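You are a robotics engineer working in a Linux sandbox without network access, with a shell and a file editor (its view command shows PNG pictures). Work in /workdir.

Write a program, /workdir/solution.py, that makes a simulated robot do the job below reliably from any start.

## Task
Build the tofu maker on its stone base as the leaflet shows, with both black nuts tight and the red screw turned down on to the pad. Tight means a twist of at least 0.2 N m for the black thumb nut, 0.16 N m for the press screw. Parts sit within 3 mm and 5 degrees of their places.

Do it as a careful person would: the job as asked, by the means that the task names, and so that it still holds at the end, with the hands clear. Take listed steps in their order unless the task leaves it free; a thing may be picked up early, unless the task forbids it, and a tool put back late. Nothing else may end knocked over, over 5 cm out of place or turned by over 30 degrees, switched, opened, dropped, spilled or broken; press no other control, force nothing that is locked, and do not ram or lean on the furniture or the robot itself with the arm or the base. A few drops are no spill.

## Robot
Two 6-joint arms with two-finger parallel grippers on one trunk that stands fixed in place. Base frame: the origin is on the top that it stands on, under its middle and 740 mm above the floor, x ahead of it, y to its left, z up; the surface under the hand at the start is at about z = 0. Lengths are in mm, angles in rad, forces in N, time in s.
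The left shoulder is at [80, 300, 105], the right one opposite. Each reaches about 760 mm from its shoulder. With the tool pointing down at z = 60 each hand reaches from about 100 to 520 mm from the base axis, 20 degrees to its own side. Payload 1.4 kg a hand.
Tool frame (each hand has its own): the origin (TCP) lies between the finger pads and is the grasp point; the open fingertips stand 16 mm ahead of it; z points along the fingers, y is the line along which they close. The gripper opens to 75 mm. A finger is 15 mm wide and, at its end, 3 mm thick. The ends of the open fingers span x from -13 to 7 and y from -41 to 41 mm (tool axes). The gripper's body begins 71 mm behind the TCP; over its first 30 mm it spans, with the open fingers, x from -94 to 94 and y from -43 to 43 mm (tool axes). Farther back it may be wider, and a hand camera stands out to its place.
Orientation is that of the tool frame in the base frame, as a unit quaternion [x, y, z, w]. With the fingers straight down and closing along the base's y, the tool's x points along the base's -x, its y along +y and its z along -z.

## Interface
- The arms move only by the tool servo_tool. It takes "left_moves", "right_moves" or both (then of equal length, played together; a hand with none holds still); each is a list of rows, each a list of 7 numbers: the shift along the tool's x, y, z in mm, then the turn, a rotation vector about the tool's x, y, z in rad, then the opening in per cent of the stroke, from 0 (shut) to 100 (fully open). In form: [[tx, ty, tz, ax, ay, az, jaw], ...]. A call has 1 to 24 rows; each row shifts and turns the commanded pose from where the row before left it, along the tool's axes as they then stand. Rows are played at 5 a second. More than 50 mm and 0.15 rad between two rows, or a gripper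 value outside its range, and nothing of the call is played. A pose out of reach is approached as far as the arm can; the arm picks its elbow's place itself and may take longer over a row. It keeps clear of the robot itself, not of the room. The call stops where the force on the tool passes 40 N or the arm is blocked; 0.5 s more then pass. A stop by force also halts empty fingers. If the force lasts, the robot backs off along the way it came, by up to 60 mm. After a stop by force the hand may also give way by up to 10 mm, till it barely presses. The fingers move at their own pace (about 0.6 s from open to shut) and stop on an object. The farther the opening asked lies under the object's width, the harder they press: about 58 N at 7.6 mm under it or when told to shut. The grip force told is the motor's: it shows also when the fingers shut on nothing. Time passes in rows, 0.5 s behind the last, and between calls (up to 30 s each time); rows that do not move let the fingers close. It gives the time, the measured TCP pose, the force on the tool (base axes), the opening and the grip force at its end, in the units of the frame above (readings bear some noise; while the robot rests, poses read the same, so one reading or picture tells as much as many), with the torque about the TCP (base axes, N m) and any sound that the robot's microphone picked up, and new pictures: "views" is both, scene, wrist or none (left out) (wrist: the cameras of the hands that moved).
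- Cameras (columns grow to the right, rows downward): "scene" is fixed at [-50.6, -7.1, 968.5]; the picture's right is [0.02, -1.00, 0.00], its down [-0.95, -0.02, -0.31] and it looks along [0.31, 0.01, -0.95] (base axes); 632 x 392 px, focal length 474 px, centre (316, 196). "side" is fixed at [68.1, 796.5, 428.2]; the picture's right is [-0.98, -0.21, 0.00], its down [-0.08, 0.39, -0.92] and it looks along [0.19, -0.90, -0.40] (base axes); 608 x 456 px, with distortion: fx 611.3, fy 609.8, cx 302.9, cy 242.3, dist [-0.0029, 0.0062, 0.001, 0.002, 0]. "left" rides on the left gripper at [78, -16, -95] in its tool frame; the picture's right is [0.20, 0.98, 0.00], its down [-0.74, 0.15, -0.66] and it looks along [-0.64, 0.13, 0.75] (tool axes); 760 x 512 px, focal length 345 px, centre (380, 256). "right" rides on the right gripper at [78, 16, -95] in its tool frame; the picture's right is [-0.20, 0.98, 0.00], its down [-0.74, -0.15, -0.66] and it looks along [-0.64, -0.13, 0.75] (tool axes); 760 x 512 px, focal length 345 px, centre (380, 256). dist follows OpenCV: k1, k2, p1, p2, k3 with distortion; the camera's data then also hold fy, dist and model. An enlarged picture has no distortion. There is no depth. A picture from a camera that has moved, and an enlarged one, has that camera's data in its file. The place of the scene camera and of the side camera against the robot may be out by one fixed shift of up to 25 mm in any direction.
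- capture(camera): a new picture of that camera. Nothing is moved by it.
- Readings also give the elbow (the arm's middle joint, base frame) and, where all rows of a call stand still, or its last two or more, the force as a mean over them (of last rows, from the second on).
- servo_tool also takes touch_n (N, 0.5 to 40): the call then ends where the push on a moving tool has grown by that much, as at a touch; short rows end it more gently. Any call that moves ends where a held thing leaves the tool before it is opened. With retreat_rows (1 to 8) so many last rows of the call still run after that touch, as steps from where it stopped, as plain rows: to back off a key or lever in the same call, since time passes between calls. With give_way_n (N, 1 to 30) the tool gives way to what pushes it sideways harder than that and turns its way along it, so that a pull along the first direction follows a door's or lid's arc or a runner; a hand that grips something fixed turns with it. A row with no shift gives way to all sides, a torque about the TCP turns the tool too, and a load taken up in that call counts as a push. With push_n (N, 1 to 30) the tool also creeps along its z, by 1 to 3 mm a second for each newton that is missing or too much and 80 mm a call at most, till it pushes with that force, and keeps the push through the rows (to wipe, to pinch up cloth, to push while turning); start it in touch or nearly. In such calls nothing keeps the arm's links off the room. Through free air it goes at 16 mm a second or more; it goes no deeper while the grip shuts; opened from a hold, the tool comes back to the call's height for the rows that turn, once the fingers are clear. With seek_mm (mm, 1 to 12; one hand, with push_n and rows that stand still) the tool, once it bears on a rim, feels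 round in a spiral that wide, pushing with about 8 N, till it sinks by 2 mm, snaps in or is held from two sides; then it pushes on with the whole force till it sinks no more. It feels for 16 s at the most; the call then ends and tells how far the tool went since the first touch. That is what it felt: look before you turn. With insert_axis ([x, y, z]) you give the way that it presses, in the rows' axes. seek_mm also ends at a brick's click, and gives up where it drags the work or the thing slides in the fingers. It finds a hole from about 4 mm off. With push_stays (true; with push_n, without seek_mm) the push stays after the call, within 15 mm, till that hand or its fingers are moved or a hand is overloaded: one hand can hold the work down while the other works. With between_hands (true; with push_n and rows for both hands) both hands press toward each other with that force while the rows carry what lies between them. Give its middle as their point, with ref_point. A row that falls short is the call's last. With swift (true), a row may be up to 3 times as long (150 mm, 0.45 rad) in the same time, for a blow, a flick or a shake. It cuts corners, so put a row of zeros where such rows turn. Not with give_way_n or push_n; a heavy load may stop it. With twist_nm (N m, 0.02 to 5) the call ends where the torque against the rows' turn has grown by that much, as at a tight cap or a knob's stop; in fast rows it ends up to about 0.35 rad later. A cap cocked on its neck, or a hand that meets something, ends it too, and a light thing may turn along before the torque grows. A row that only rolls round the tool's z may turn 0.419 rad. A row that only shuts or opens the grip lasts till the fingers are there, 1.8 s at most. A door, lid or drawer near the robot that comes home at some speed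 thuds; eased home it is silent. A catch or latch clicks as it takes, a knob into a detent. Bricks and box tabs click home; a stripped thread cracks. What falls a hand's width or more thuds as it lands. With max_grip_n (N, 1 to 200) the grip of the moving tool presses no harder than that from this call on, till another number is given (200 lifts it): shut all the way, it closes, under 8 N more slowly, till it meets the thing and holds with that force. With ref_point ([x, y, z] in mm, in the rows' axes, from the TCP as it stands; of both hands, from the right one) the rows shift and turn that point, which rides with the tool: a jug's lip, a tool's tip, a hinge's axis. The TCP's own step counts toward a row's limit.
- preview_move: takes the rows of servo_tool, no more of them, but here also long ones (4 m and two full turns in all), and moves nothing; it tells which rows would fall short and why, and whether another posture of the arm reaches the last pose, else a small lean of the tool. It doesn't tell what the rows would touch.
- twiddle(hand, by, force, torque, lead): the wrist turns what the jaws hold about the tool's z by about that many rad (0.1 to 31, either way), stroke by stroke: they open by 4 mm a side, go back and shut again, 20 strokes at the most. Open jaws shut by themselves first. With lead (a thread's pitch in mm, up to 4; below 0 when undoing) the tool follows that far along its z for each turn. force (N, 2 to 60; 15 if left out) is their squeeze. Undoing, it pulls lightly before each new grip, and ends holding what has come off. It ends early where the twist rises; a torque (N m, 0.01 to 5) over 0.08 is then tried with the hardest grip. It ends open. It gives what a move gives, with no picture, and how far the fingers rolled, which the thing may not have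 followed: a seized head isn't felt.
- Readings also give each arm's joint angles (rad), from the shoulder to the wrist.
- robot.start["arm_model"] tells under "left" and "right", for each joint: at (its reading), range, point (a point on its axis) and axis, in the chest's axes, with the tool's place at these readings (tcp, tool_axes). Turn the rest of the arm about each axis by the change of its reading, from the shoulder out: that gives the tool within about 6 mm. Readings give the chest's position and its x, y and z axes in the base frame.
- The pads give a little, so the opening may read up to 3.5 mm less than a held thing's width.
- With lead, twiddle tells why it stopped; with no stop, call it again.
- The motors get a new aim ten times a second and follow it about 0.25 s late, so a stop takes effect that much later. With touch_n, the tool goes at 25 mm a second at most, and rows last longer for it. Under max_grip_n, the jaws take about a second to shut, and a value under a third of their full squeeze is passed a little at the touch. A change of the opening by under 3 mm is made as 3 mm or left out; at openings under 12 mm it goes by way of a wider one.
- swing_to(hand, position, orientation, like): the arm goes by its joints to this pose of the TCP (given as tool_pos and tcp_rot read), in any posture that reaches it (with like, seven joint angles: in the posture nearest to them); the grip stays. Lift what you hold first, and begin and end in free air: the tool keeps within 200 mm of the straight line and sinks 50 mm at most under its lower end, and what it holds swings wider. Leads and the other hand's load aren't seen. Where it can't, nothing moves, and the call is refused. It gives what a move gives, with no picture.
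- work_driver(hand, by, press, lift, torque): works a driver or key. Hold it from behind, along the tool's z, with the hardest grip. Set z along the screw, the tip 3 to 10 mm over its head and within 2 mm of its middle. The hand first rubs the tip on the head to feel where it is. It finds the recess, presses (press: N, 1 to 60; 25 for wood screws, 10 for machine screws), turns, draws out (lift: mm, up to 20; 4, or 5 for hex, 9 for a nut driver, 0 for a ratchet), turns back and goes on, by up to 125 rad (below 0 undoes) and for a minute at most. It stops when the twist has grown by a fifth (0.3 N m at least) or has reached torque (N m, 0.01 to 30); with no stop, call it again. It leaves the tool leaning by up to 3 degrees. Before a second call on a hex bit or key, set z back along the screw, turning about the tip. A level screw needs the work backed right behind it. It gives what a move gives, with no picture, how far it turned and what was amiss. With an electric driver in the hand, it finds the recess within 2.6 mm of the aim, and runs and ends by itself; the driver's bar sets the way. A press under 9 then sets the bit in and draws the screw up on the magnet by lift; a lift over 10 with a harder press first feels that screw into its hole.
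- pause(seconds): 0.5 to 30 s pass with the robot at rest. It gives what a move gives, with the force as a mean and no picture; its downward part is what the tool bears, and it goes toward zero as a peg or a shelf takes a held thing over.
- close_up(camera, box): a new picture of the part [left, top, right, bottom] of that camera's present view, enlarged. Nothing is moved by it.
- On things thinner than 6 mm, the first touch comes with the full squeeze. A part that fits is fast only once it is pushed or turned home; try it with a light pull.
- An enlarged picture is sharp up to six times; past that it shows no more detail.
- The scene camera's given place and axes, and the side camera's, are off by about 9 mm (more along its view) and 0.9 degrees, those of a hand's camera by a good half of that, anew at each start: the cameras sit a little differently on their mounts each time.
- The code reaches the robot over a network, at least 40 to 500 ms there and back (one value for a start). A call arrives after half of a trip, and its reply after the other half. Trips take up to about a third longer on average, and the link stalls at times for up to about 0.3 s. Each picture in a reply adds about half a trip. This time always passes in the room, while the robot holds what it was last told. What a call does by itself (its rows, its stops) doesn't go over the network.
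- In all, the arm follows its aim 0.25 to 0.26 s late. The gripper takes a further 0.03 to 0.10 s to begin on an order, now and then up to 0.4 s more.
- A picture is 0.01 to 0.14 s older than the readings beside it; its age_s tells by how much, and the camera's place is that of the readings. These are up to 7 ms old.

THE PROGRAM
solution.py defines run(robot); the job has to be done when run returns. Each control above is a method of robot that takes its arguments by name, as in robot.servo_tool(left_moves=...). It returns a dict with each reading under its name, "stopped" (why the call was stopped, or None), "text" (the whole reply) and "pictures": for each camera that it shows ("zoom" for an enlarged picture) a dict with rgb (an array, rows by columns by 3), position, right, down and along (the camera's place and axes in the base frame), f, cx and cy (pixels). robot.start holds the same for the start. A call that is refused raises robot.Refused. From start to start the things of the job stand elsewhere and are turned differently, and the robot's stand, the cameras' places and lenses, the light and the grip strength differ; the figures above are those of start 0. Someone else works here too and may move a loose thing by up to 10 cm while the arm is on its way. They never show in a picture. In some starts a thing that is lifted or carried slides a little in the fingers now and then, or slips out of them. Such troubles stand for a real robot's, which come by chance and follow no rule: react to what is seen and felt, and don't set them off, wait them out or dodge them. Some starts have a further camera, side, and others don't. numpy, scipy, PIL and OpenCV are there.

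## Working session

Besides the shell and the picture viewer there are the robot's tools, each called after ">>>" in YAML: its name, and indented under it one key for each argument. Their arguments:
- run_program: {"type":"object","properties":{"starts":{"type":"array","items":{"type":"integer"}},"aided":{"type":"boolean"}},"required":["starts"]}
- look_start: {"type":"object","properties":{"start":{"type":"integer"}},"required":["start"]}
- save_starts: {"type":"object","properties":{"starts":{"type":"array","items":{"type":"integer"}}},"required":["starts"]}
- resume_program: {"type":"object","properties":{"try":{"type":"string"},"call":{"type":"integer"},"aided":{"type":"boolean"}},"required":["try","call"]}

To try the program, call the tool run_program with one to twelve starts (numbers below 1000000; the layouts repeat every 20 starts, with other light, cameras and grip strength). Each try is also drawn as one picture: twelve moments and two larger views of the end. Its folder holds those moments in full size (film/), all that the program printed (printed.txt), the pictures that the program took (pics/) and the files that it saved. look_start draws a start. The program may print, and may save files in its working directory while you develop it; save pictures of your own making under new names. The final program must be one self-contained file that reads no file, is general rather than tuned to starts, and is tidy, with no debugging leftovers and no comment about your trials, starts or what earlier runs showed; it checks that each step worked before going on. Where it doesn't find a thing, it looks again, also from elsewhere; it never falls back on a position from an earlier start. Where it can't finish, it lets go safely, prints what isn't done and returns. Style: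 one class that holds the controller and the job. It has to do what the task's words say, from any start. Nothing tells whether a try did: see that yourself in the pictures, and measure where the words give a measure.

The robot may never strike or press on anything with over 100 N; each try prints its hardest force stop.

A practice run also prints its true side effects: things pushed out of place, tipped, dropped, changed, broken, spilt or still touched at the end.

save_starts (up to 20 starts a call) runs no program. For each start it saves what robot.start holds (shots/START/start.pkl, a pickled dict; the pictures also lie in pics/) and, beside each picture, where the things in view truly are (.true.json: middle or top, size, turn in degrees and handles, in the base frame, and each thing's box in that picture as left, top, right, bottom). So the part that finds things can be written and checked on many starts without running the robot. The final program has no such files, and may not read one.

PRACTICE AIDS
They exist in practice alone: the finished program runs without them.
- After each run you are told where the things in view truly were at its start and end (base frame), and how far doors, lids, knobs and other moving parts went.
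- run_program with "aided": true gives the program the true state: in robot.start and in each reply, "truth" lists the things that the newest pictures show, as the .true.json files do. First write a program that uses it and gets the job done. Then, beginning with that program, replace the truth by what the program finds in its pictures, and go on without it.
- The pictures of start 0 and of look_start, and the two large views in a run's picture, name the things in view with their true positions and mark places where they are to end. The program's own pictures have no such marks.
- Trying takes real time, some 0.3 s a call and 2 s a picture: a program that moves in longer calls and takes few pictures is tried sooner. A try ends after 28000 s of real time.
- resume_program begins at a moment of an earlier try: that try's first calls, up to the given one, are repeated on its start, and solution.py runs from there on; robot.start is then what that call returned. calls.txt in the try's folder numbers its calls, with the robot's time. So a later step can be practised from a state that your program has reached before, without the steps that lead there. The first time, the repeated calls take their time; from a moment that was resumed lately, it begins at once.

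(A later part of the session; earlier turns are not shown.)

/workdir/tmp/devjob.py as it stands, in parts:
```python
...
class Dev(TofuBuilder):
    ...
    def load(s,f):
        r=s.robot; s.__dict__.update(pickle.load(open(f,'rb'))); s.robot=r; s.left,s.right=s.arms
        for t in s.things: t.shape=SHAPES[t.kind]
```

```bash
cd /workdir/runs && head -75 027_start42/log.txt | cut -c1-200; cat ../tmp/mont.py; ls 027_start42 | head -50 | tr '\n' ' '
```

```text
mount 0.8074745083818692 [ 77.2 -18.6 -97.2]
mount 0.782265881825606 [ 72.9  15.7 -89.2]
  #0 t=0.0 seen B77 Bm95 Sc74 St83
  #0 t=0.0 seen 
#1 left at [400.2 302.6 223.7] miss [-3.  -0.   1.3  0.   0.2  0.1] F [-3.3  0.8 -3.4] 
#2 right at [ 399.3 -295.7  222.2] miss [-0.8  1.4  2.8  0.  -0.3  0. ] F [2.7 1.3 1.1] 
  #3 t=8.2 seen B72 P96 L86 S82 L80 S88 Bm92 N90 N94
#3 right at [ 212.9 -266.9  206.5] miss [ 5.2  1.1  0.8  0.4 -0.5  0.4] F [-0.1 -0.4  0. ] 
#4 right at [ 290.7 -371.7  219.8] miss [-0.6  1.7  0.2 -0.1 -0.2  0. ] F [-1.2  2.7 -3. ] 
  #5 t=14.8 seen B78 P91 S84 Bm93 N93 Sc79 St85
#5 left at [257.6 159.6 221.2] miss [ 0.7 -0.1 -0.7 -0.1  0.1 -0.1] F [ 2.2 -0.2  0.9] 
ferry [190. -80.] 29.999999999999996 -6.2658322492653
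#6 left at [292.2 371.7 221.8] miss [-2.2 -1.6 -1.8 -0.2  0.5 -0.2] F [-0.3 -1.4 -2.2] 
PICK plate [247.8 -87.1   0. ]
  #7 t=30.7 seen B67 P91 Bd87 Pd87 Bm93 N90 N89 Sc66 St90
#7 right at [251.  -87.4  70.2] miss [-1.  -1.6 -1.1 -0.6  0.3  0.1] F [ 0.1 -0.3  1.5] 
  #8 t=33.2 seen B67 P90 Bd88 Pd88 Bm83 N89 N91 Sc88 St83
#8 right at [249.2 -86.2  45.4] miss [-1.5 -1.4 -1.   0.3  0.2  0.1] F [ 0.8 -0.5  1.3] 
  #9 t=35.6 seen B59 P85 Bd90 Pd89 Bm98 N92 St67
#9 right at [247.  -85.8  20. ] miss [ 0.6 -0.7 -0.5 -0.4 -0.1 -0.1] F [-0.6 -0.3  2. ] 
  #11 held plate 0.88 op 58.8 grip 52.4 [-0.1 -0.1  0.  -0.1 -0.2 -0.1] 
  #11 t=39.5 seen B62 Pd88 Bm90 N90 N85 Sc2! St23!
#11 right at [247.2 -87.3  49.1] miss [-0.1  1.2  4.4  0.5 -0.2 -0.1] F [-0.7  1.  -2. ] 
#12 right at [247.4 -88.5  73.7] miss [ 0.6  0.6  0.7  0.1 -0.1 -0.1] F [-1.2  0.8 -3.2] 
#13 right at [189.7 -79.   74.1] miss [ 1.  -0.2  0.4  0.  -0.2 -0.2] F [ 0.9  0.5 -1. ] 
  #14 held plate 0.86 op 58.8 grip 53.1 [-0.   0.1 -0.  -0.2  0.  -0. ] 
  #14 t=46.0 seen B76 S87 Bd87 Pd85 Bm78 N88
#14 right at [191.1 -80.   45.6] miss [ 0.   0.2 -1.5  0.   0.1  0. ] F [-1.3 -1.  -0.1] 
  #15 held plate 0.87 op 58.8 grip 53.0 [ 0.  0. -0. -0.  0. -0.] 
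  #15 t=48.2 seen B79 S89 Bd92 Pd84 Bm66 N88
#15 right at [190.9 -79.8  27.8] miss [ 0.  -0.2 -0.7  0.1 -0.  -0.1] F [ 1.1 -0.4  0.6] 
#16 right at [191.6 -80.2  20.5] miss [-0.5  1.1  0.3 -0.1 -0.   0.3] F [0.  0.3 0.8] 
#17 right at [192.5 -79.2  19.1] miss [-1.5 -0.2 -4.  -0.1  0.   0.2] F [3.1 1.1 6.9] 
  #20 t=56.1 seen B74 P92 S86 Bd80 Pd88 Bm88 N89 N82
#20 right at [193.9 -78.7  54.6] miss [-2.  -0.5 -0.2 -0.3  0.2 -0.1] F [ 0.   0.9 -2.5] 
hold plate -11.524379259350516 [ 0.   0.  19.5] 0.0
#21 right at [192.2 -78.8 219. ] miss [ 2.5 -0.2  1.1  0.1 -0.2 -0.5] F [-0.1 -0.4 -2.3] 
#22 right at [ 290.8 -371.4  221.4] miss [-0.7  1.3 -1.3  0.1  0.4 -0. ] F [2.9 1.2 2.4] 
PICK plate [192.  -80.3  -0.1]
#23 left at [187.8 -78.2 221.9] miss [ 4.3 -2.2  0.2 -0.3 -0.7  0.3] F [-0.3  1.9 -1.8] 
  #24 t=68.8 seen B62 P89 S85 Bd79 Pd84 Bm81 N82
#24 left at [191.4 -79.2  70. ] miss [ 0.5  1.3 -2.5  0.4  0.4 -0.1] F [0.7 0.1 2. ] 
  #25 t=71.5 seen B59 P89 S91 Bd80 Pd86 Bm91 N80
#25 left at [191.  -82.1  44.6] miss [ 0.1  1.9 -0.5  0.1  0.   0.2] F [ 0.6 -0.6  2. ] 
  #26 t=73.9 seen B62 P88 S87 Bd76 Pd86 N88
#26 left at [193.2 -79.1  18.9] miss [-1.  -1.3  0.4 -0.2 -0.1 -0.2] F [-0.6 -0.2  1. ] 
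  #28 held plate 0.88 op 58.8 grip 52.8 [ 0.   0.1 -0.5  0.3 -0.   0.1] 
  #28 t=77.7 seen B63 S86 Bd77 Pd84 N86
#28 left at [192.6 -77.4  47.8] miss [ 0.6 -1.4  4.2 -0.8 -0.5  0.2] F [-0.7 -0.3 -3.2] 
#29 left at [192.7 -75.1 212.9] miss [ 0.5 -1.7  5.3 -0.9 -0.3  0.1] F [ 2.5 -5.1  2.4] 
#30 left at [333.2 134.  216.8] miss [ 0.3 -2.1  1.3 -0.1 -0.2 -0.2] F [ 1.2  0.  -0.7] 
  #31 held plate 0.86 op 58.8 grip 53.4 [ 0.5 -0.1  1.7  0.2 -1.7  0.1] 
  #31 t=89.8 seen B65 S84 Bd82 Pd88 Bm95 N80
#31 left at [333.1 127.5  76.6] miss [ 0.3  4.1 -7.3  0.8  0.1  0.1] F [ 2.9 -0.4  6.7] 
  #32 held plate 0.87 op 58.8 grip 52.1 [-0.   0.   0.2  0.1 -0.2  0.1] 
  #32 t=91.6 seen B65 S86 Bd83 Pd89 Bm95 N80
#32 left at [333.3 127.3  76.7] miss [  0.8   4.5 -12.8   2.6   0.2   0.5] F [ 0.9  3.7 11.9] 
  #33 held plate 0.83 op 58.8 grip 52.4 [ 0.  0. -0.  0.  0.  0.] 
  #33 t=93.3 seen B64 S83 Bd82 Pd90 Bm95 N79
#33 left at [333.6 127.2  76.6] miss [  0.2   4.4 -12.8   3.    0.8   0.2] F [-1.7  6.5 10.6] 
  #34 held plate 0.84 op 58.8 grip 52.8 [-0.  0.  0.  0. -0. -0.] 
  #34 t=95.0 seen B62 S71 Bd83 Pd89 Bm96 N80
#34 left at [333.5 127.3  76.7] miss [  0.3   4.1 -12.9   2.9   0.8  -0. ] F [-1.3  7.5 13.9] 
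#35 left at [332.2 128.8  78.7] miss [ 1.4  2.5 -9.1  1.7  0.1 -0.3] F [-2.9  5.7  8.8] 
  #36 held plate 0.87 op 58.8 grip 52.9 [-0.  0.  0.  0. -0.  0.] 
  #36 t=97.8 seen B65 S68 Bd81 Pd89 Bm96 N85
   sunk [-1.6 -2.8 27.9 -1.6 -0.   0.3] [-3.4  6.1  7.8]
   stir 4.0 [0. 0.] [-1.   3.9] [ 0.  -3.3 27.9 -1.9 -0.6 -0.4] [ 1.4 -0.5  7.2]
   stir 4.0 [0. 0.] [-3.9 -1. ] [-2.6 -2.5 28.5 -1.3  0.1  0.6] [-2.3  6.2  8.1]
   stir 4.0 [0. 0.] [ 1.  -3.9] [-1.6 -1.1 30.4 -0.3  0.7  0.1] [-5.3  3.7  6.5]
   stir 4.0 [0. 0.] [3.9 1. ] [ 0.4 -1.5 29.9 -0.5  0.6 -0.8] [ 0.6 -2.7  5.5]
  #41 held plate 0.81 op 58.8 grip 53.0 [ 0.  -0.  -0.   0.   0.1  0. ] 
  #41 t=106.1 seen B65 Bd81 Pd86 Bm96 N83
   stir 5.5 [1.2 2.7] [-0.2  8. ] [ 0.1 -4.6 26.6 -2.3  0.1 -1.1] [ 1.4 -2.2  5.7]
   stir 5.5 [1.2 2.7] [-4.1  1.3] [-2.2 -4.1 26.6 -2.2  0.1  0.2] [-1.4  5.7  7.5]
import cv2, numpy as np, sys
def mont(files, cols, out, scale=1.0):
    ims=[cv2.imread(f) if isinstance(f,str) else f for f in files]
    ims=[cv2.resize(i,None,fx=scale,fy=scale,interpolation=cv2.INTER_AREA if scale<1 else cv2.INTER_CUBIC) for i in ims]
    h=max(i.shape[0] for i in ims); w=max(i.shape[1] for i in ims)
    rows=(len(ims)+cols-1)//cols
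    M=np.zeros((rows*h,cols*w,3),np.uint8)
    for k,i in enumerate(ims):
        M[k//cols*h:k//cols*h+i.shape[0],k%cols*w:k%cols*w+i.shape[1]]=i
    cv2.imwrite(out,M)
if __name__=="__main__":
    mont(sys.argv[4:],int(sys.argv[2]),sys.argv[1],float(sys.argv[3]))
calls.txt film film.png log.txt o0000.jpg o0003.jpg o0005.jpg o0007.jpg o0008.jpg o0009.jpg o0011.jpg o0014.jpg o0015.jpg o0020.jpg o0024.jpg o0025.jpg o0026.jpg o0028.jpg o0031.jpg o0032.jpg o0033.jpg o0034.jpg o0036.jpg o0041.jpg o0046.jpg o0055.jpg o0060.jpg o0065.jpg o0070.jpg o0075.jpg o0076.jpg o0077.jpg o0078.jpg o0079.jpg o0081.jpg o0086.jpg o0091.jpg o0096.jpg o0101.jpg o0106.jpg o0107.jpg o0108.jpg o0109.jpg o0110.jpg o0112.jpg o0117.jpg o0122.jpg o0127.jpg o0132.jpg o0137.jpg 
```

```bash
cd /workdir/runs && ls 027_start42/film; python3 ../tmp/mont.py /tmp/m.png 2 1 027_start42/o0031.jpg 027_start42/o0034.jpg
```

```text
00_0s.png
01_26s.png
02_45s.png
03_62s.png
04_83s.png
05_102s.png
06_122s.png
07_146s.png
08_173s.png
09_204s.png
10_240s.png
11_268s.png
```

View /workdir/runs/027_start42/film.png

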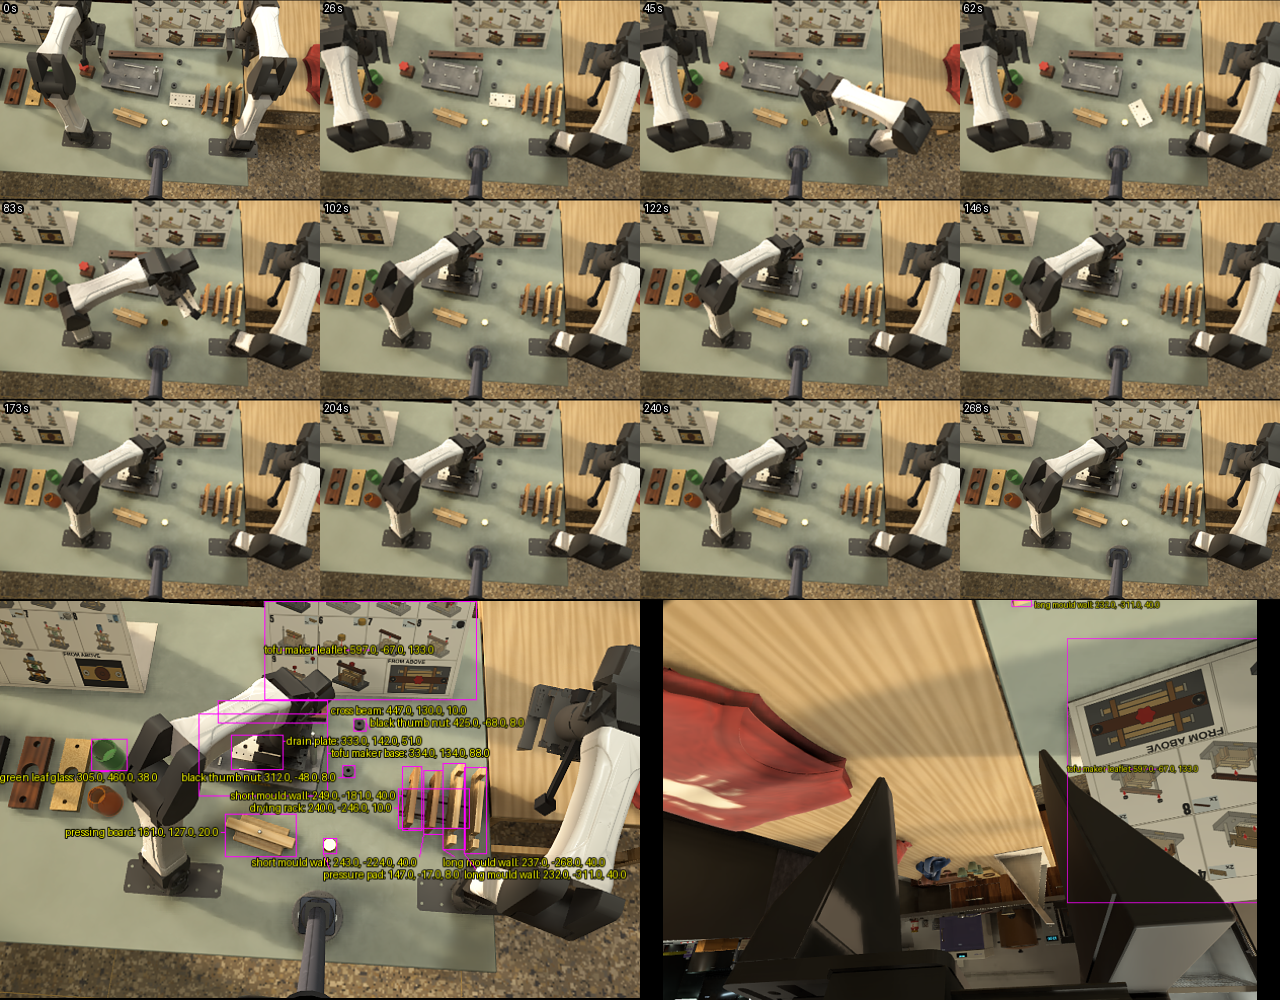

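```bash
cd /workdir/runs && grep -h "^hold" 027_start*/log.txt | awk '{k=$2; if($3=="wall"){k=k" "$3; $3=""}; print}' | sort | cut -c1-90 | awk '{printf "%s | ", $0; if(NR%2==0) print ""}' | sed 's/\([0-9]\.[0-9]\)[0-9]*/\1/g'; python3 - <<'EOF'
import cv2
a=cv2.imread('/workdir/runs/027_start42/film/04_83s.png'); print(a.shape)
b=cv2.imread('/workdir/runs/027_start42/film/05_102s.png')
c=cv2.imread('/workdir/runs/027_start42/film/01_26s.png')
import numpy as np
f=lambda im,x,y:cv2.resize(im[y:y+150,x:x+200],None,fx=3,fy=3,interpolation=cv2.INTER_CUBIC)
cv2.imwrite('/tmp/m.png',np.hstack([f(b,200,50),f(a,240,80)]))
EOF
```

```text
hold beam -12.3 [ 0.  0. 20.] 25.0 | hold beam -13.3 [-30.   0.  20.] 29.9 | 
hold beam -9.9 [ 0.  0. 20.] 29.9 | hold board -6.7 [ 0.  0. 32.] 10.0 | 
hold board -7.3 [ 0.  0. 32.] 0.0 | hold board -7.3 [ 0.  0. 32.] 0.0 | 
hold board -7.4 [ 0.  0. 32.] 10.0 | hold board -7.6 [ 0.  0. 32.] 10.0 | 
hold board -7.7 [ 0.  0. 32.] 10.0 | hold board -7.8 [ 0.  0. 32.] 10.0 | 
hold long  -10.1 [ 0. 0. 56.] 0.0 | hold long  -10.5 [ 0. 0. 56.] 0.0 | 
hold long  -10.6 [ 0. 0. 56.] 10.0 | hold long  -10.7 [ 0. 0. 56.] 0.0 | 
hold long  -6.7 [ 0. 0. 56.] 10.0 | hold long  -6.8 [ 0. 0. 56.] 10.0 | 
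hold long  -6.8 [ 0. 0. 56.] 10.0 | hold long  -6.8 [ 0. 0. 56.] 10.0 | 
hold long  -7.0 [ 0. 0. 56.] 10.0 | hold long  -7.0 [ 0. 0. 56.] 10.0 | 
hold long  -7.0 [ 0. 0. 56.] 10.0 | hold long  -7.2 [ 0. 0. 56.] 10.0 | 
hold long  -7.9 [ 0. 0. 56.] 10.0 | hold long  -8.0 [ 0. 0. 56.] 10.0 | 
hold long  -8.7 [ 0. 0. 56.] 10.0 | hold long  -8.7 [ 0. 0. 56.] 10.0 | 
hold long  -9.2 [ 0. 0. 56.] 10.0 | hold long  -9.4 [ 0. 0. 56.] 10.0 | 
hold nut -7.4 [-5.  0. 22.] 29.9 | hold nut -7.5 [-5.  0. 22.] 29.9 | 
hold nut -7.6 [-5.  0. 22.] 29.9 | hold nut -7.6 [-5.  0. 22.] 29.9 | 
hold nut -7.7 [-5.  0. 22.] 25.0 | hold nut -7.7 [-5.  0. 22.] 29.9 | 
hold pad -10.1 [ 0.  0. 20.] 0.0 | hold pad -7.5 [ 0.  0. 20.] 19.9 | 
hold pad -8.1 [ 0.  0. 20.] 10.0 | hold pad -8.1 [ 0.  0. 20.] 19.9 | 
hold pad -8.2 [ 0.  0. 20.] 19.9 | hold plate -10.6 [ 0.   0.  19.5] 0.0 | 
hold plate -11.3 [ 0.   0.  19.5] 0.0 | hold plate -11.5 [ 0.   0.  19.5] 0.0 | 
hold plate -11.8 [-3.   0.  19.5] 0.0 | hold plate -11.9 [-3.   0.  19.5] 0.0 | 
hold plate -12.0 [ 0.   0.  19.5] 0.0 | hold plate -12.0 [ 0.   0.  19.5] 0.0 | 
hold plate -12.0 [-3.   0.  19.5] 0.0 | hold plate -12.5 [-3.   0.  19.5] 0.0 | 
hold plate -12.7 [-3.   0.  19.5] 0.0 | hold plate -14.3 [-3.   0.  19.5] 0.0 | 
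hold plate -14.3 [-3.   0.  19.5] 0.0 | hold screw -7.7 [-3.  0. 66.] 29.9 | 
hold screw -7.8 [-3.  0. 66.] 29.9 | hold screw -8.1 [-3.  0. 66.] 29.9 | 
hold short  -10.0 [ 0. 0. 60.] 14.9 | hold short  -10.1 [ 0. 0. 60.] 14.9 | 
hold short  -10.3 [ 0. 0. 60.] 14.9 | hold short  -10.4 [ 0. 0. 60.] 14.9 | 
hold short  -10.6 [ 0. 0. 60.] 14.9 | hold short  -8.8 [ 0. 0. 60.] 10.0 | 
hold short  -9.1 [ 0. 0. 60.] 14.9 | hold short  -9.1 [ 0. 0. 60.] 10.0 | 
hold short  -9.2 [ 0. 0. 60.] 14.9 | hold short  -9.4 [ 0. 0. 60.] 14.9 | 
hold short  -9.4 [ 0. 0. 60.] 14.9 | hold short  -9.6 [ 0. 0. 60.] 14.9 | 
hold short  -9.9 [ 0. 0. 60.] 14.9 | hold short  -9.9 [ 0. 0. 60.] 14.9 | 
(400, 640, 3)
```

View /tmp/m.png

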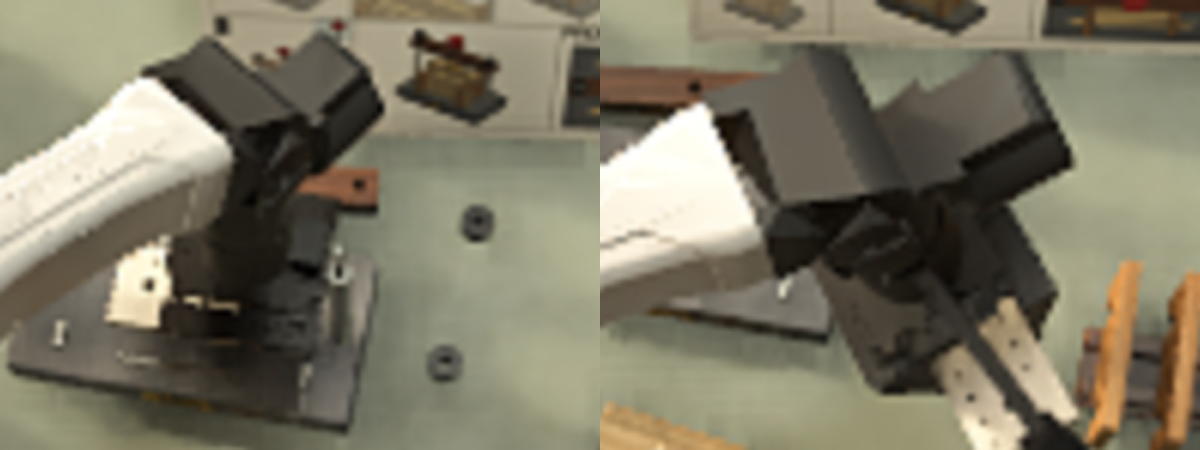

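```bash
cd /workdir/runs && awk '/SET long/{f=1} f' 027_start48/log.txt | grep -v " seen " | cut -c1-150 | sed -n '22,75p'
```

```text
#79 right at [ 288.9 -368.   319.6] miss [ 1.1 -1.8  0.3  0.1 -0.   0.2] F [0.6 1.6 0.3] 
#80 right at [ 291.2 -369.6  220.4] miss [-1.2 -0.2 -0.5  0.2 -0.  -0.9] F [ 0.8 -1.2  2.2] 
PICK long wall [172.7 -40.9  -0.5]
#81 left at [169.8 -39.6 222.6] miss [ 2.6 -1.2 -1.2  0.   0.   0.3] F [-1.   2.9 -2.9] 
#82 left at [172.7 -39.9 105.4] miss [ 0.4 -0.5 -0.6  0.1  0.1  0.1] F [ 0.8 -1.4  1.2] 
#83 left at [172.1 -40.   80.3] miss [ 0.3 -0.8  0.4  0.1  0.  -0. ] F [0.4 0.2 0.9] 
#84 left at [173.3 -42.7  58.1] miss [-1.2  1.7 -2.8  0.   0.1 -0.2] F [-0.5 -0.3  1.3] 
#85 left at [172.8 -42.2  54.3] miss [-0.4  1.1  1.   0.2  0.   0.2] F [ 0.9 -2.4  1.2] 
  #87 held long wall 0.78 op 11.2 grip 60.1 [-0.  -0.  -0.4 -0.3 -0.5  0. ] 
#87 left at [173.5 -42.3  88.9] miss [-1.5  0.3  0.3 -0.1 -0.1  0.1] F [-1.   0.  -2.5] 
#88 left at [175.1 -41.6 133.1] miss [-1.1 -0.4  0.5  0.   0.1 -0.1] F [-3.9  6.4 -4.6] 
#89 left at [294.2 149.4 132.2] miss [ 0.3  0.1  1.5 -0.   0.1 -0.3] F [-0.7 -0.1 -1. ] 
  #90 held long wall 0.89 op 11.1 grip 59.9 [ 1.3 -0.4  3.9  0.2 -1.9  0.1] SLID
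#90 left at [295.7 151.  107. ] miss [-1.4 -1.7  2.2 -0.  -0.3  0.3] F [ 0.8 -0.3  2.2] 
  #91 held long wall 0.88 op 11.1 grip 60.3 [ 0.   0.   0.1 -0.  -0.  -0. ] 
#91 left at [294.8 149.1 105.1] miss [ 0.3 -0.5  1.4 -0.2 -0.2  0.2] F [-1.8  2.6 -2.8] 
#92 left at [295.8 148.3 104.2] miss [-1.1  0.3 -6.1  0.4  0.4 -0.3] F [ 1.5 -2.3  3.4] 
  #93 held long wall 0.88 op 11.1 grip 60.0 [-0.  -0.  -0.   0.1 -0.   0. ] 
   sunk [ 1.  -0.9 13.7 -0.5 -0.3  0.3] [ 2.2 -0.8  3.9]
   stir 4.0 [0. 0.] [-4.  -0.2] [-0.7 -2.2 13.1 -0.3 -0.2 -0.1] [ 2.3  0.7 -0.3]
   stir 4.0 [0. 0.] [ 0.2 -4. ] [-3.8 -1.3 10.8  0.2  1.1 -0. ] [-2.4  0.  -1.5]
   stir 4.0 [0. 0.] [4.  0.2] [-1.9  1.8 10.1 -0.   1.2  0.1] [ 3.5 -3.8  2.7]
   stir 4.0 [0. 0.] [-0.2  4. ] [-1.2  2.1  9.9 -0.5  0.3 -0.4] [ 2.3 -0.9  1.9]
  #98 held long wall 0.83 op 11.1 grip 59.7 [ 0.  -0.  -0.1 -0.1 -0.   0. ] 
   stir 5.5 [ 2.4 -0.1] [-3.  -0.4] [-1.4  1.6 10.2  0.2 -0.2  0.1] [-2.1  2.7 -1. ]
   stir 5.5 [ 2.4 -0.1] [ 2.7 -5.6] [-0.9 -0.1 10.5  0.9  0.9  0.2] [-3.   1.8 -0.9]
   stir 5.5 [ 2.4 -0.1] [7.9 0.1] [ 1.2  1.1  8.  -0.2  1.8  0.2] [ 2.1 -3.2  0.8]
   stir 5.5 [ 2.4 -0.1] [2.2 5.4] [ 2.1  1.2  4.7 -0.9  0.5 -0.2] [ 2.7 -1.3  0.5]
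   stir 3.0 [0. 0.] [-3.  -0.1] [-1.3 -0.2  2.9  0.1 -0.  -0.1] [-1.4  2.3 -2.3]
   stir 3.0 [0. 0.] [ 0.1 -3. ] [-0.4 -0.9  2.9  0.2  0.2 -0. ] [-3.1  1.3 -1.6]
   stir 3.0 [0. 0.] [3.  0.1] [0.5 0.4 2.8 0.1 1.  0.1] [ 1.5 -2.1  1.8]
   stir 3.0 [0. 0.] [-0.1  3. ] [ 0.3  0.9  2.1 -0.4  0.3  0.1] [ 3.2 -1.   1.9]
  #107 held long wall 0.82 op 11.1 grip 60.3 [-0.   0.   0.  -0.1  0.  -0. ] 
   stir 4.5 [ 0.3 -0. ] [-4.2 -0.2] [-1.1 -0.   2.1 -0.  -0.2  0.4] [-0.6  2.4  1. ]
   stir 4.5 [ 0.3 -0. ] [ 0.5 -4.5] [-0.4 -0.9  2.7  0.3  0.3  0.2] [-3.   2.4  0.2]
   stir 4.5 [ 0.3 -0. ] [4.8 0.2] [-0.1 -0.6  2.3 -0.1  1.4  0.1] [ 2.4 -3.7  0.5]
   stir 4.5 [ 0.3 -0. ] [0.1 4.5] [ 0.7 -0.1  2.3 -0.9 -0.1 -0.3] [ 0.9 -0.3  0.8]
  #112 held long wall 0.89 op 11.1 grip 60.0 [ 0.  -0.   0.   0.1  0.   0. ] 
   stir 6.0 [0.6 0.5] [-5.4  0.2] [-0.8 -0.5  2.1 -0.1 -0.5  0.2] [-1.8  2.6 -0.2]
   stir 6.0 [0.6 0.5] [ 0.8 -5.5] [-0.1 -0.9  3.4  0.6  0.5  0.2] [-1.  -0.3  0.5]
   stir 6.0 [0.6 0.5] [6.5 0.7] [ 2.   0.9  2.3 -0.   1.2  0.2] [ 2.7 -3.2  0.4]
   stir 6.0 [0.6 0.5] [0.3 6.5] [ 1.7  0.7  2.9 -1.2 -0.4 -0.2] [ 4.  -2.4  3.8]
  #117 held long wall 0.89 op 11.1 grip 59.7 [ 0. -0. -0.  0. -0.  0.] 
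   stir 7.5 [-0.3  0.4] [-7.8  0.1] [-1.8 -1.1  2.6 -0.1 -0.7 -0.3] [-2.3  3.1 -1.7]
   stir 7.5 [-0.3  0.4] [-0.  -7.1] [-1.2 -1.5  3.7  0.7  0.4 -0.1] [-3.8  1.6  0.1]
   stir 7.5 [-0.3  0.4] [7.1 0.7] [ 1.7  0.9  1.9 -0.3  1.7  0. ] [ 2.3 -3.1  0.5]
   stir 7.5 [-0.3  0.4] [-0.7  7.9] [ 1.8  1.5  3.3 -1.4 -0.2  0.1] [ 2.6 -1.6  4. ]
  #122 held long wall 0.88 op 11.1 grip 59.7 [-0.  -0.  -0.1  0.  -0.1  0. ] 
   stir 9.0 [-0.5  0.5] [-9.5  0.1] [-2.5 -1.   2.  -0.4 -0.7  0. ] [-0.7  2.7 -1.2]
   stir 9.0 [-0.5  0.5] [-0.1 -8.5] [-1.2 -1.5  3.9  0.9  0.2  0.2] [-3.4  3.   0.6]
   stir 9.0 [-0.5  0.5] [8.5 0.9] [ 1.8  0.6  2.3 -0.1  1.8 -0.1] [ 1.2 -3.8  1. ]
   stir 9.0 [-0.5  0.5] [-0.9  9.5] [ 1.5  0.7  4.  -1.9 -0.4 -0.1] [ 2.8 -2.7  3.3]
  #127 held long wall 0.88 op 11.1 grip 59.0 [ 0.   0.  -0.   0.  -0.1  0. ] 
  #128 held long wall 0.87 op 11.1 grip 60.2 [ 0. -0.  0. -0.  0.  0.] 
```

```bash
cd /workdir/runs && awk '/SET long/{c++} c==2' 027_start44/log.txt | cut -c1-150 | sed -n '36,80p'
```

```text
#149 left at [168.8  -0.   60.2] miss [ 0.7 -0.3 -0.1  0.2  0.   0. ] F [ 0.5 -0.1  1.1] 
  #151 held short wall 0.87 op 11.0 grip 51.9 [ 0.2 -0.1  0.6 -0.5 -0.2 -0.1] 
  #151 t=351.5 seen B49 L57 L77 S81 Bd67 Pd85
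#151 left at [169.    1.2  93. ] miss [-0.4 -1.2  1.9 -0.6 -0.1 -0. ] F [-0.7 -0.5 -1.9] 
#152 left at [170.6   0.8 264.9] miss [-0.7  0.7 -1.9  0.8 -0.1  0.1] F [-0.2 -1.7 -0.7] 
#153 left at [341.7  72.  262.1] miss [ 0.4 -0.   0.8 -0.2 -0.5 -0.1] F [ 2.2 -2.8  3.5] 
  #154 held short wall 0.79 op 11.0 grip 52.0 [ 0.1 -0.1 -0.2  0.1  0.  -0.1] 
  #154 t=359.3 seen B70 P93 L49 L73 Bm86 N88 N90
#154 left at [343.4  72.5 160.2] miss [-0.2  0.4  2.9 -0.4 -0.2 -0. ] F [ 3.4 -2.   1.7] 
  #155 held short wall 0.78 op 11.0 grip 52.1 [ 0.  -0.1 -0.2  0.  -0.1  0. ] 
  #155 t=360.9 seen B71 P94 L48 L74 Bm89 N91 N90
#155 left at [342.9  72.1 156.9] miss [-0.3  0.3  0.1 -0.1  0.1  0.2] F [ 4.4 -3.1  3. ] 
#156 left at [341.7  72.9 149.4] miss [ 1.  -0.6  0.4 -0.  -0.1  0.1] F [ 3.4 -1.8  1.4] 
#157 left at [342.2  72.5 141.3] miss [ 0.6 -0.2  1.1  0.  -0.1 -0.1] F [ 3.1 -1.4  1.5] 
#158 left at [342.6  72.7 134.3] miss [ 0.2 -0.3  0.  -0.1 -0.  -0. ] F [ 2.6 -2.1  0.6] 
#159 left at [342.   72.4 127.6] miss [ 0.7 -0.1 -0.3 -0.   0.   0.2] F [ 1.7 -2.   0.8] 
#160 left at [342.6  72.2 120.6] miss [ 0.2  0.2 -0.  -0.   0.1  0.1] F [ 0.6 -1.4  2.1] 
#161 left at [342.5  71.8 114.7] miss [ 0.3  0.6 -1.1  0.1  0.  -0.1] F [1.3 0.2 1.1] 
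#162 left at [342.2  72.6 108.9] miss [ 0.5 -0.2  0.8 -0.2 -0.1  0.1] F [ 1.5 -0.9  1.6] 
  #163 held short wall 0.80 op 11.0 grip 52.3 [ 0.1 -0.  -0.3 -0.   0.4 -0.1] 
  #163 t=372.9 seen B74 P95 L52 L73 Bm85 N88 N83
   sunk [-0.8  0.2 16.5  0.1  0.4 -0.2] [-0.2 -1.7  0.6]
  #166 t=377.8 seen B76 P89 L51 S62 L73 Bm75 N88 N89
#166 left at [342.   73.1 142.5] miss [ 0.1 -0.4  1.3  0.   0.2  0.3] F [-2.8  1.7 -1.4] 
SET short wall True [-0.4  0.7  2.3 -0.3  0.6 -0.1]
ferry [170.   0.] 150.0 -6.899854351357403
#167 left at [342.6  73.6 222.4] miss [ 0.   0.1 -2.4  0.4  0.5  0.4] F [-0.7 -0.1 -2.5] 
#168 left at [289.1 370.1 222.2] miss [ 1.1 -0.1 -2.2 -0.3  0.1  0.1] F [ 1.9 -0.9  2.5] 
PICK short wall [ 233.9 -215.6   10.3]
  #169 t=389.1 seen B64 S82 Bm94 N86 N87
#169 right at [ 234.7 -216.3  119.4] miss [-0.8  1.   1.6  0.1 -0.3 -0. ] F [ 0.1 -0.2  1.1] 
  #170 t=390.9 seen B67 S81 Bm96 N82 N82
#170 right at [ 234.1 -214.8   96.3] miss [-0.1 -0.2 -1.1 -0.1  0.2  0.1] F [ 1.4 -0.8  1.4] 
  #171 t=393.0 seen B73 S81 Bm87 N89
#171 right at [ 232.7 -215.7   69. ] miss [ 1.   0.6  1.  -0.  -0.4 -0.5] F [-0.3  0.7  2. ] 
  #173 held short wall 0.88 op 11.2 grip 52.0 [-0.   0.1 -0.1 -0.3  0.2  0.2] 
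  #173 t=396.6 seen B71 Bm95 N84 N87
#173 right at [ 232.7 -215.7  104.3] miss [-0.1  0.3 -0.1  0.1 -0.  -0.2] F [ 0.8  0.7 -2.6] 
  #175 held short wall 0.90 op 11.2 grip 51.9 [-0.1 -0.1 -0.   0.   0.  -0.1] 
  #175 t=403.2 seen B61 S22! Bd76 Pd83 Sc81 St95
#175 right at [168.    0.2  82.7] miss [ 3.3 -0.6  0.7  0.  -0.1 -0.2] F [-1.1 -3.3 -1.3] 
  #176 held short wall 0.87 op 11.2 grip 52.2 [-0. -0. -0. -0.  0. -0.] 
  #176 t=404.9 seen B69 Bd77 Pd81 Sc84 St94
#176 right at [169.   -1.5  66.2] miss [ 1.9  0.7  0.1  0.3 -0.  -0.7] F [-1.   1.3  1.3] 
#177 right at [170.4  -2.3  59.9] miss [ 0.8  1.7 -0.6  0.3 -0.1  0.1] F [-0.3  0.6  2.8] 
```

```bash
cd /workdir/runs && ls 027_start44/pics | sed -n '1,3p;$p'; python3 ../tmp/mont.py /tmp/m.png 2 1 027_start44/o0163.jpg 027_start44/o0166.jpg; ls 027_start44/pics | wc -l; head -5 027_start44/calls.txt | cut -c1-200
```

```text
000_left.json
000_left.png
000_right.json
350_left.png
230
1 3.5 s servo_tool
2 5.3 s servo_tool
3 7.7 s servo_tool
4 11.2 s servo_tool
5 13.6 s servo_tool
```

View /tmp/m.png

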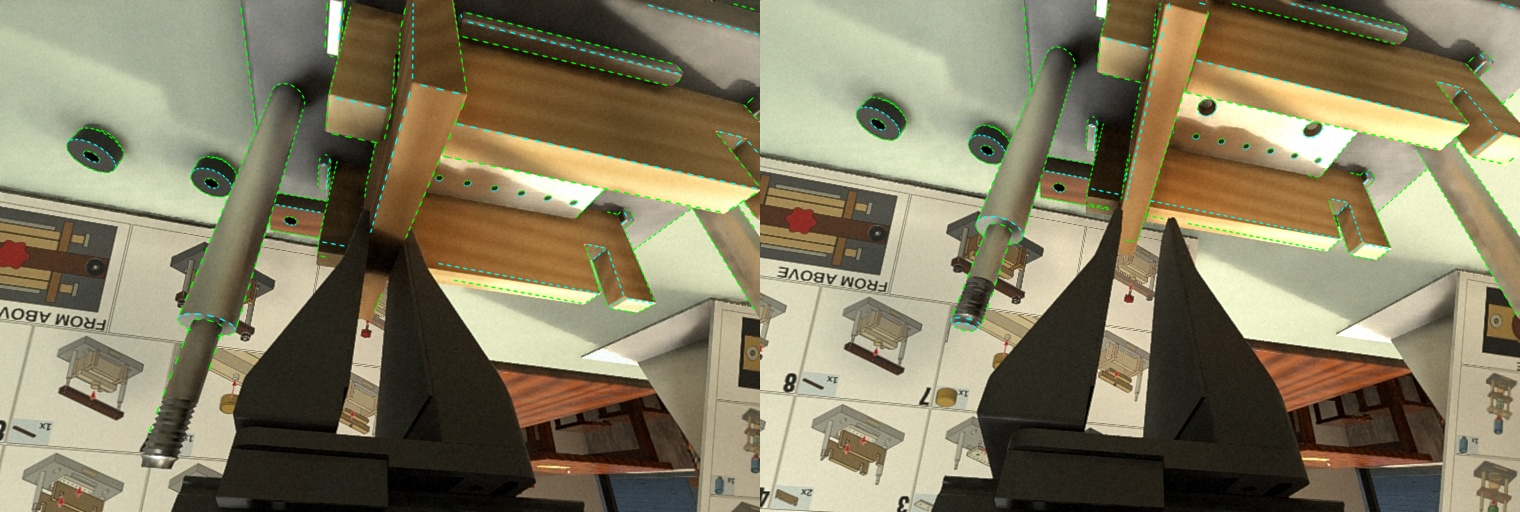

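```bash
cd /workdir/runs && sed -n '/^#8[3-9] /p;/#8[3-9] held/p' 027_start43/log.txt | cut -c1-140; grep -E "^(8[4-9]) " 027_start43/calls.txt; ls 027_start43/pics | tr '\n' ' ' | cut -c1-900; ls 027_start43/film; cat 027_start43/pics/000_left.json | cut -c1-400
```

```text
#83 left at [172.7 -19.2  81.6] miss [ 0.2 -0.3 -0.3  0.2 -0.1  0.2] F [ 0.2 -2.   0.8] 
#84 left at [171.7 -20.1  56.1] miss [-0.5 -0.2 -0.6  0.2  0.3  0.2] F [0.6 0.7 2.2] 
#86 left at [172.4 -20.3  89.6] miss [-0.9  0.1  0.7 -0.1  0.   0.1] F [ 0.   0.  -2.4] stopped in row 7 (left hand): the held thing left th
#87 left at [176.2 -18.6 185.3] miss [-2.8 -1.2 -0.5  0.2  0.1 -0. ] F [-0.6  4.  -3.7] 
#88 left at [297.2 135.7 184.4] miss [-1.1 -0.1  0.4  0.2  0.   0.1] F [ 0.  -1.5  0.2] 
  #89 held long wall 0.46 op 0.0 grip 43.2 [11.  -1.4  8.9  0.6  2.5 -0.5] SLID
#89 left at [296.1 135.  111. ] miss [ 0.3  0.6 -1.1 -0.1 -0.1 -0.2] F [ 1.1 -2.   1.1] 
84 195.8 s servo_tool
85 197.7 s servo_tool
86 199.4 s servo_tool
87 203.6 s servo_tool
88 207.6 s servo_tool
89 209.6 s servo_tool
000_left.json 000_left.png 000_right.json 000_right.png 000_scene.json 000_scene.png 000_side.json 000_side.png 004_right.json 004_right.png 006_left.json 006_left.png 009_left.json 009_left.png 011_left.json 011_left.png 012_left.json 012_left.png 013_left.json 013_left.png 015_left.json 015_left.png 016_left.json 016_left.png 017_left.json 017_left.png 020_left.json 020_left.png 024_left.json 024_left.png 026_left.json 026_left.png 027_left.json 027_left.png 029_left.json 029_left.png 032_left.json 032_left.png 036_left.json 036_left.png 040_right.json 040_right.png 042_right.json 042_right.png 043_right.json 043_right.png 046_right.json 046_right.png 050_right.json 050_right.png 051_right.json 051_right.png 057_right.json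 057_right.png 062_left.json 062_left.png 063_left.json 063_left.png 064_left.json 064_left.png 067_left.json 067_left.png 071_left.json 071_left.png 072_left.json 07
00_0s.png
01_25s.png
02_49s.png
03_86s.png
04_113s.png
05_147s.png
06_189s.png
07_239s.png
08_304s.png
09_407s.png
10_504s.png
11_611s.png
{"position": [320.3, 281.7, 198.9], "right": [-0.2109, 0.9775, -0.0013], "down": [0.7423, 0.161, 0.6503], "along": [0.636, 0.1361, -0.7597], "f": 345.0, "cx": 380.0, "cy": 256.0, "age_s": 0.049}
```

```bash
cd /workdir/runs && python3 - <<'EOF'
import cv2,numpy as np
f=lambda p:cv2.resize(cv2.imread(p)[90:300,200:480],None,fx=2,fy=2,interpolation=cv2.INTER_CUBIC)
cv2.imwrite('/tmp/m.png',np.hstack([f('027_start43/film/06_189s.png'),f('027_start43/film/07_239s.png')]))
EOF
```

```text
(no output)
```

View /tmp/m.png

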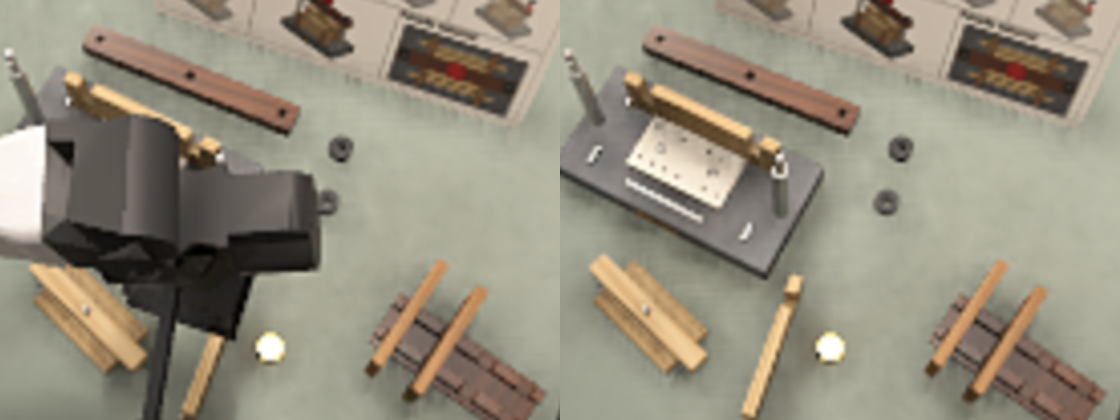

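```bash
cd /workdir/runs && grep -E "seen.*Bd|^PICK|^SET" 027_start50/log.txt | sed -E 's/.*(#[0-9]+) t.*(Bd[0-9]+!?).*/\1 \2/' | cut -c1-22 | tr '\n' ';' | cut -c1-2500; echo; for k in 40 41 42 43 44 45 46 47 48 49 51; do echo -n "$k: "; grep " seen " 027_start$k/log.txt | tr ' ' '\n' | grep -E '^[A-Z][a-z]?[0-9]+!?$' | sed -E 's/[0-9]+//' | sort | uniq -c | awk '{printf "%s=%s ",$2,$1}'; echo; done
```

```text
PICK plate [224.2 -17.;#13 Bd73;#14 Bd75;#15 Bd74;#16 Bd74;#19 Bd75;#22 Bd75;SET plate True [-0.8  ;PICK long wall [ 315.3;#32 Bd84;#33 Bd81;#38 Bd73;PICK long wall [171.3 ;#41 Bd69;#42 Bd76;#43 Bd81;#45 Bd75;#48 Bd84;#49 Bd84;#52 Bd83;#57 Bd85;#62 Bd86;#65 Bd85;#68 Bd83;SET long wall True [-0;PICK long wall [ 320. ;#84 Bd64;PICK long wall [211.1 ;#95 Bd79;#96 Bd77;#97 Bd77;#98 Bd78;#101 Bd76;#107 Bd73;#110 Bd79;SET long wall True [-0;PICK short wall [ 307.;#120 Bd77;#121 Bd68;#126 Bd76;PICK short wall [229.6;SET short wall True [ ;PICK short wall [ 311.;#158 Bd69;#164 Bd73;PICK short wall [229.7;SET short wall True [ ;PICK board [216.4 186.;#189 Bd5!;#190 Bd1!;#191 Bd2!;#277 Bd26!;SET board True [ 0.3 -;PICK pad [160.   -9.1 ;#287 Bd13!;#288 Bd16!;#290 Bd15!;#293 Bd8!;#296 Bd12!;SET pad True [-1.7  0.;

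40: B=13 B!=1 Bd=8 Bm=7 Bm!=1 L=11 N=18 N!=2 P=9 Pd=11 S=11 Sc=1 St=4 
41: B=134 B!=2 Bd=39 Bd!=40 Bm=107 L=175 L!=4 N=189 N!=1 P=52 Pd=66 Pd!=21 S=118 S!=46 Sc=38 Sc!=1 St=43 
42: B=47 Bd=43 Bm=45 L=2 N=51 P=9 Pd=18 S=15 Sc=4 Sc!=1 St=5 St!=1 
43: B=98 Bd=50 Bm=81 L=86 L!=41 N=112 N!=1 P=44 Pd=42 Pd!=28 S=138 S!=6 Sc=8 St=18 
44: B=105 Bd=50 Bm=78 L=126 L!=7 N=72 P=39 Pd=77 S=139 S!=2 Sc=18 Sc!=2 St=23 St!=1 
45: B=20 Bd=17 Bm=17 L=23 N=21 P=18 Pd=12 S=31 S!=2 St=6 
46: B=138 Bd=95 Bm=118 L=151 L!=6 N=167 P=49 Pd=74 S=176 Sc=11 Sc!=1 St=19 St!=2 
47: B=99 Bd=38 Bm=67 L=128 L!=5 N=114 P=44 Pd=57 S=108 S!=3 Sc=11 St=14 
48: B=60 Bd=59 Bm=53 L=76 N=42 N!=1 P=53 Pd=42 S=55 S!=3 Sc=12 St=12 
49: B=117 B!=1 Bd=87 Bm=102 L=136 L!=3 N=162 N!=2 P=30 Pd=75 S=150 S!=1 Sc=34 Sc!=1 St=47 
51: B=47 B!=1 Bd=36 Bm=47 L=25 N=29 N!=2 P=6 P!=36 Pd=40 S=30 
```

```bash
cd /workdir && cat tmp/dev.py tmp/plans.py; python3 - <<'EOF'
import pickle,numpy as np
st=pickle.load(open('/workdir/shots/1/start.pkl','rb'))
for k,v in st['arm_model']['left'].items(): print(k,np.round(v,3).tolist())
EOF
sed -n '/PICK screw/,$p' runs/027_start46/log.txt | grep -v seen | head -12 | cut -c1-150
```

```text
import pickle,sys,glob,json,time,os
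_src=''.join(open(_f).read() for _f in sorted(glob.glob('/workdir/src/*.py'))+['/workdir/tmp/devjob.py'] if 'z_run' not in _f)
open('/workdir/tmp/all.py','w').write(_src); exec(compile(_src,'/workdir/tmp/all.py','exec'))
from mont import mont
def load_start(k):
    s=pickle.load(open(f'/workdir/shots/{k}/start.pkl','rb'))
    tr={}
    for f in sorted(glob.glob(f'/workdir/shots/{k}/pics/*.true.json')):
        for t in json.load(open(f))['things']: tr[(t['name'],*t['centre'])]=t
    s['truth']=list(tr.values()); return s
class FakeRobot:
    Refused=Exception
    def __init__(s,st): s.start=st
def load_state(k,f):
    s=Dev(FakeRobot(load_start(k))); s.load('/workdir/runs/'+f); return s
from dev import *
import dev
LOG[0]=open('/dev/null','w')
for k in map(int,sys.argv[1:]):
    s=Dev(FakeRobot(load_start(k))); s.from_truth()
    s.obstacles.append(new_frame(np.eye(4),None,hull_shape([(x,y,z) for y in(-340,190) for x,z in((500,0),(700,0),(650,265),(700,265))],box_corners((-55,-55,0),(55,55,100)),box_corners((-80,-30,0),(30,30,400)))))
    out=[]
    for kind,goal in [('plate',s.plate_place),('long wall',lambda:s.long_wall_place(1)),('long wall',lambda:s.long_wall_place(-1)),('short wall',lambda:s.short_wall_place(1)),('short wall',lambda:s.short_wall_place(-1)),('board',s.board_place),('pad',s.pad_place),('beam',s.beam_place)]:
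        c=s.named(kind,False)
        if not c: out.append(kind+' MISSING'); break
        th=max(c,key=lambda t:t.local[1,3]); t0=time.time()
        h=s.plan_hold(s.left,th,th.local,goal())
        if h: r='%.0f/%.0f'%(h.merit,np.arccos(-h.grip[2,2])/DEG)
        else:
            try: sp,h=s.plan_ferry(th,goal()); r='F%.0f'%h.merit
            except Trouble: r='NONE'
        out.append(f'{SHORT[kind]}:{r}({time.time()-t0:.0f}s)'); th.local=goal(); th.placed=True
    print(k,' '.join(out),flush=True)
at [0.009, 0.443, 0.0, 1.357, 1.362, 1.562, 0.01]
range [[-2.583, 3.019], [-1.536, 2.059], [0.0, 0.0], [0.035, 3.054], [-1.536, 1.536], [0.035, 3.107], [-2.059, 2.059]]
point [[60.0, 300.0, -40.9], [80.0, 299.8, 0.0], [80.0, 299.8, 0.0], [193.2, 298.8, 238.5], [445.4, 296.7, 241.2], [483.4, 296.4, 166.4], [443.1, 296.4, 131.9]]
axis [[0.0, 0.0, -1.0], [0.009, 1.0, 0.0], [0.0, 0.0, 0.0], [0.009, 1.0, 0.0], [0.009, 1.0, 0.0], [1.0, -0.009, -0.021], [0.021, 0.008, 1.0]]
PICK screw [176.  263.8   5.9]
#444 left at [171.5 262.6 124.1] miss [ 0.8  1.3 -1.4  0.6 -0.   0.4] F [1.3 0.  2.2] 
#445 left at [175.7 265.5  97.6] miss [-0.6 -1.2 -0.6 -0.1  0.4 -0.5] F [0.1 0.2 3.2] 
  #446 TEXT ["left hand out of reach, approached as far as the arm can: row 2 (row 2: the arm would meet the robot's body; short by 8.0 mm and 0.017 r
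#446 left at [175.1 266.   95.7] miss [ -0.2  -2.4 -23.8  -0.2   0.4  -0.8] F [1.5 1.4 2.6] out of reach
  #447 TEXT ["left hand out of reach, approached as far as the arm can: row 1 (row 1: the arm would meet the robot's body; short by 7.0 mm and 0.017 r
#447 left at [175.  265.9  95.7] miss [ -0.2  -2.4 -23.7  -0.2   0.4  -0.7] F [0.7 1.3 2.2] out of reach
  #448 TEXT ["left hand out of reach, approached as far as the arm can: row 1 (row 1: the arm would meet the robot's body; short by 7.0 mm and 0.017 r
#448 left at [175.  265.9  95.7] miss [ -0.1  -2.4 -23.7  -0.2   0.4  -0.7] F [0.  0.7 1.9] out of reach
  #450 held screw 0.28 op 0.0 grip 42.3 [-0.  0.  0.  0.  0.  0.] 
#450 left at [175.9 265.9 125.7] miss [-0.   0.1  4.9 -0.1 -0.8 -0. ] F [-0.3 -0.3 -2.7] 
#451 left at [173.9 262.3 283.9] miss [ 2.   3.8  3.  -0.2 -0.5  1.2] F [-1.6  1.3 -0.2] Traceback (most recent call last):
  File "<stdin>", line 3, in <module>
    return _wrapfunc(a, 'round', decimals=decimals, out=out)
    return _wrapit(obj, method, *args, **kwds)
    result = getattr(arr, method)(*args, **kwds)
numpy._core._exceptions._UFuncOutputCastingError: Cannot cast ufunc 'multiply' output from dtype('float64') to dtype('bool') with casting rule 'same_kind'
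```

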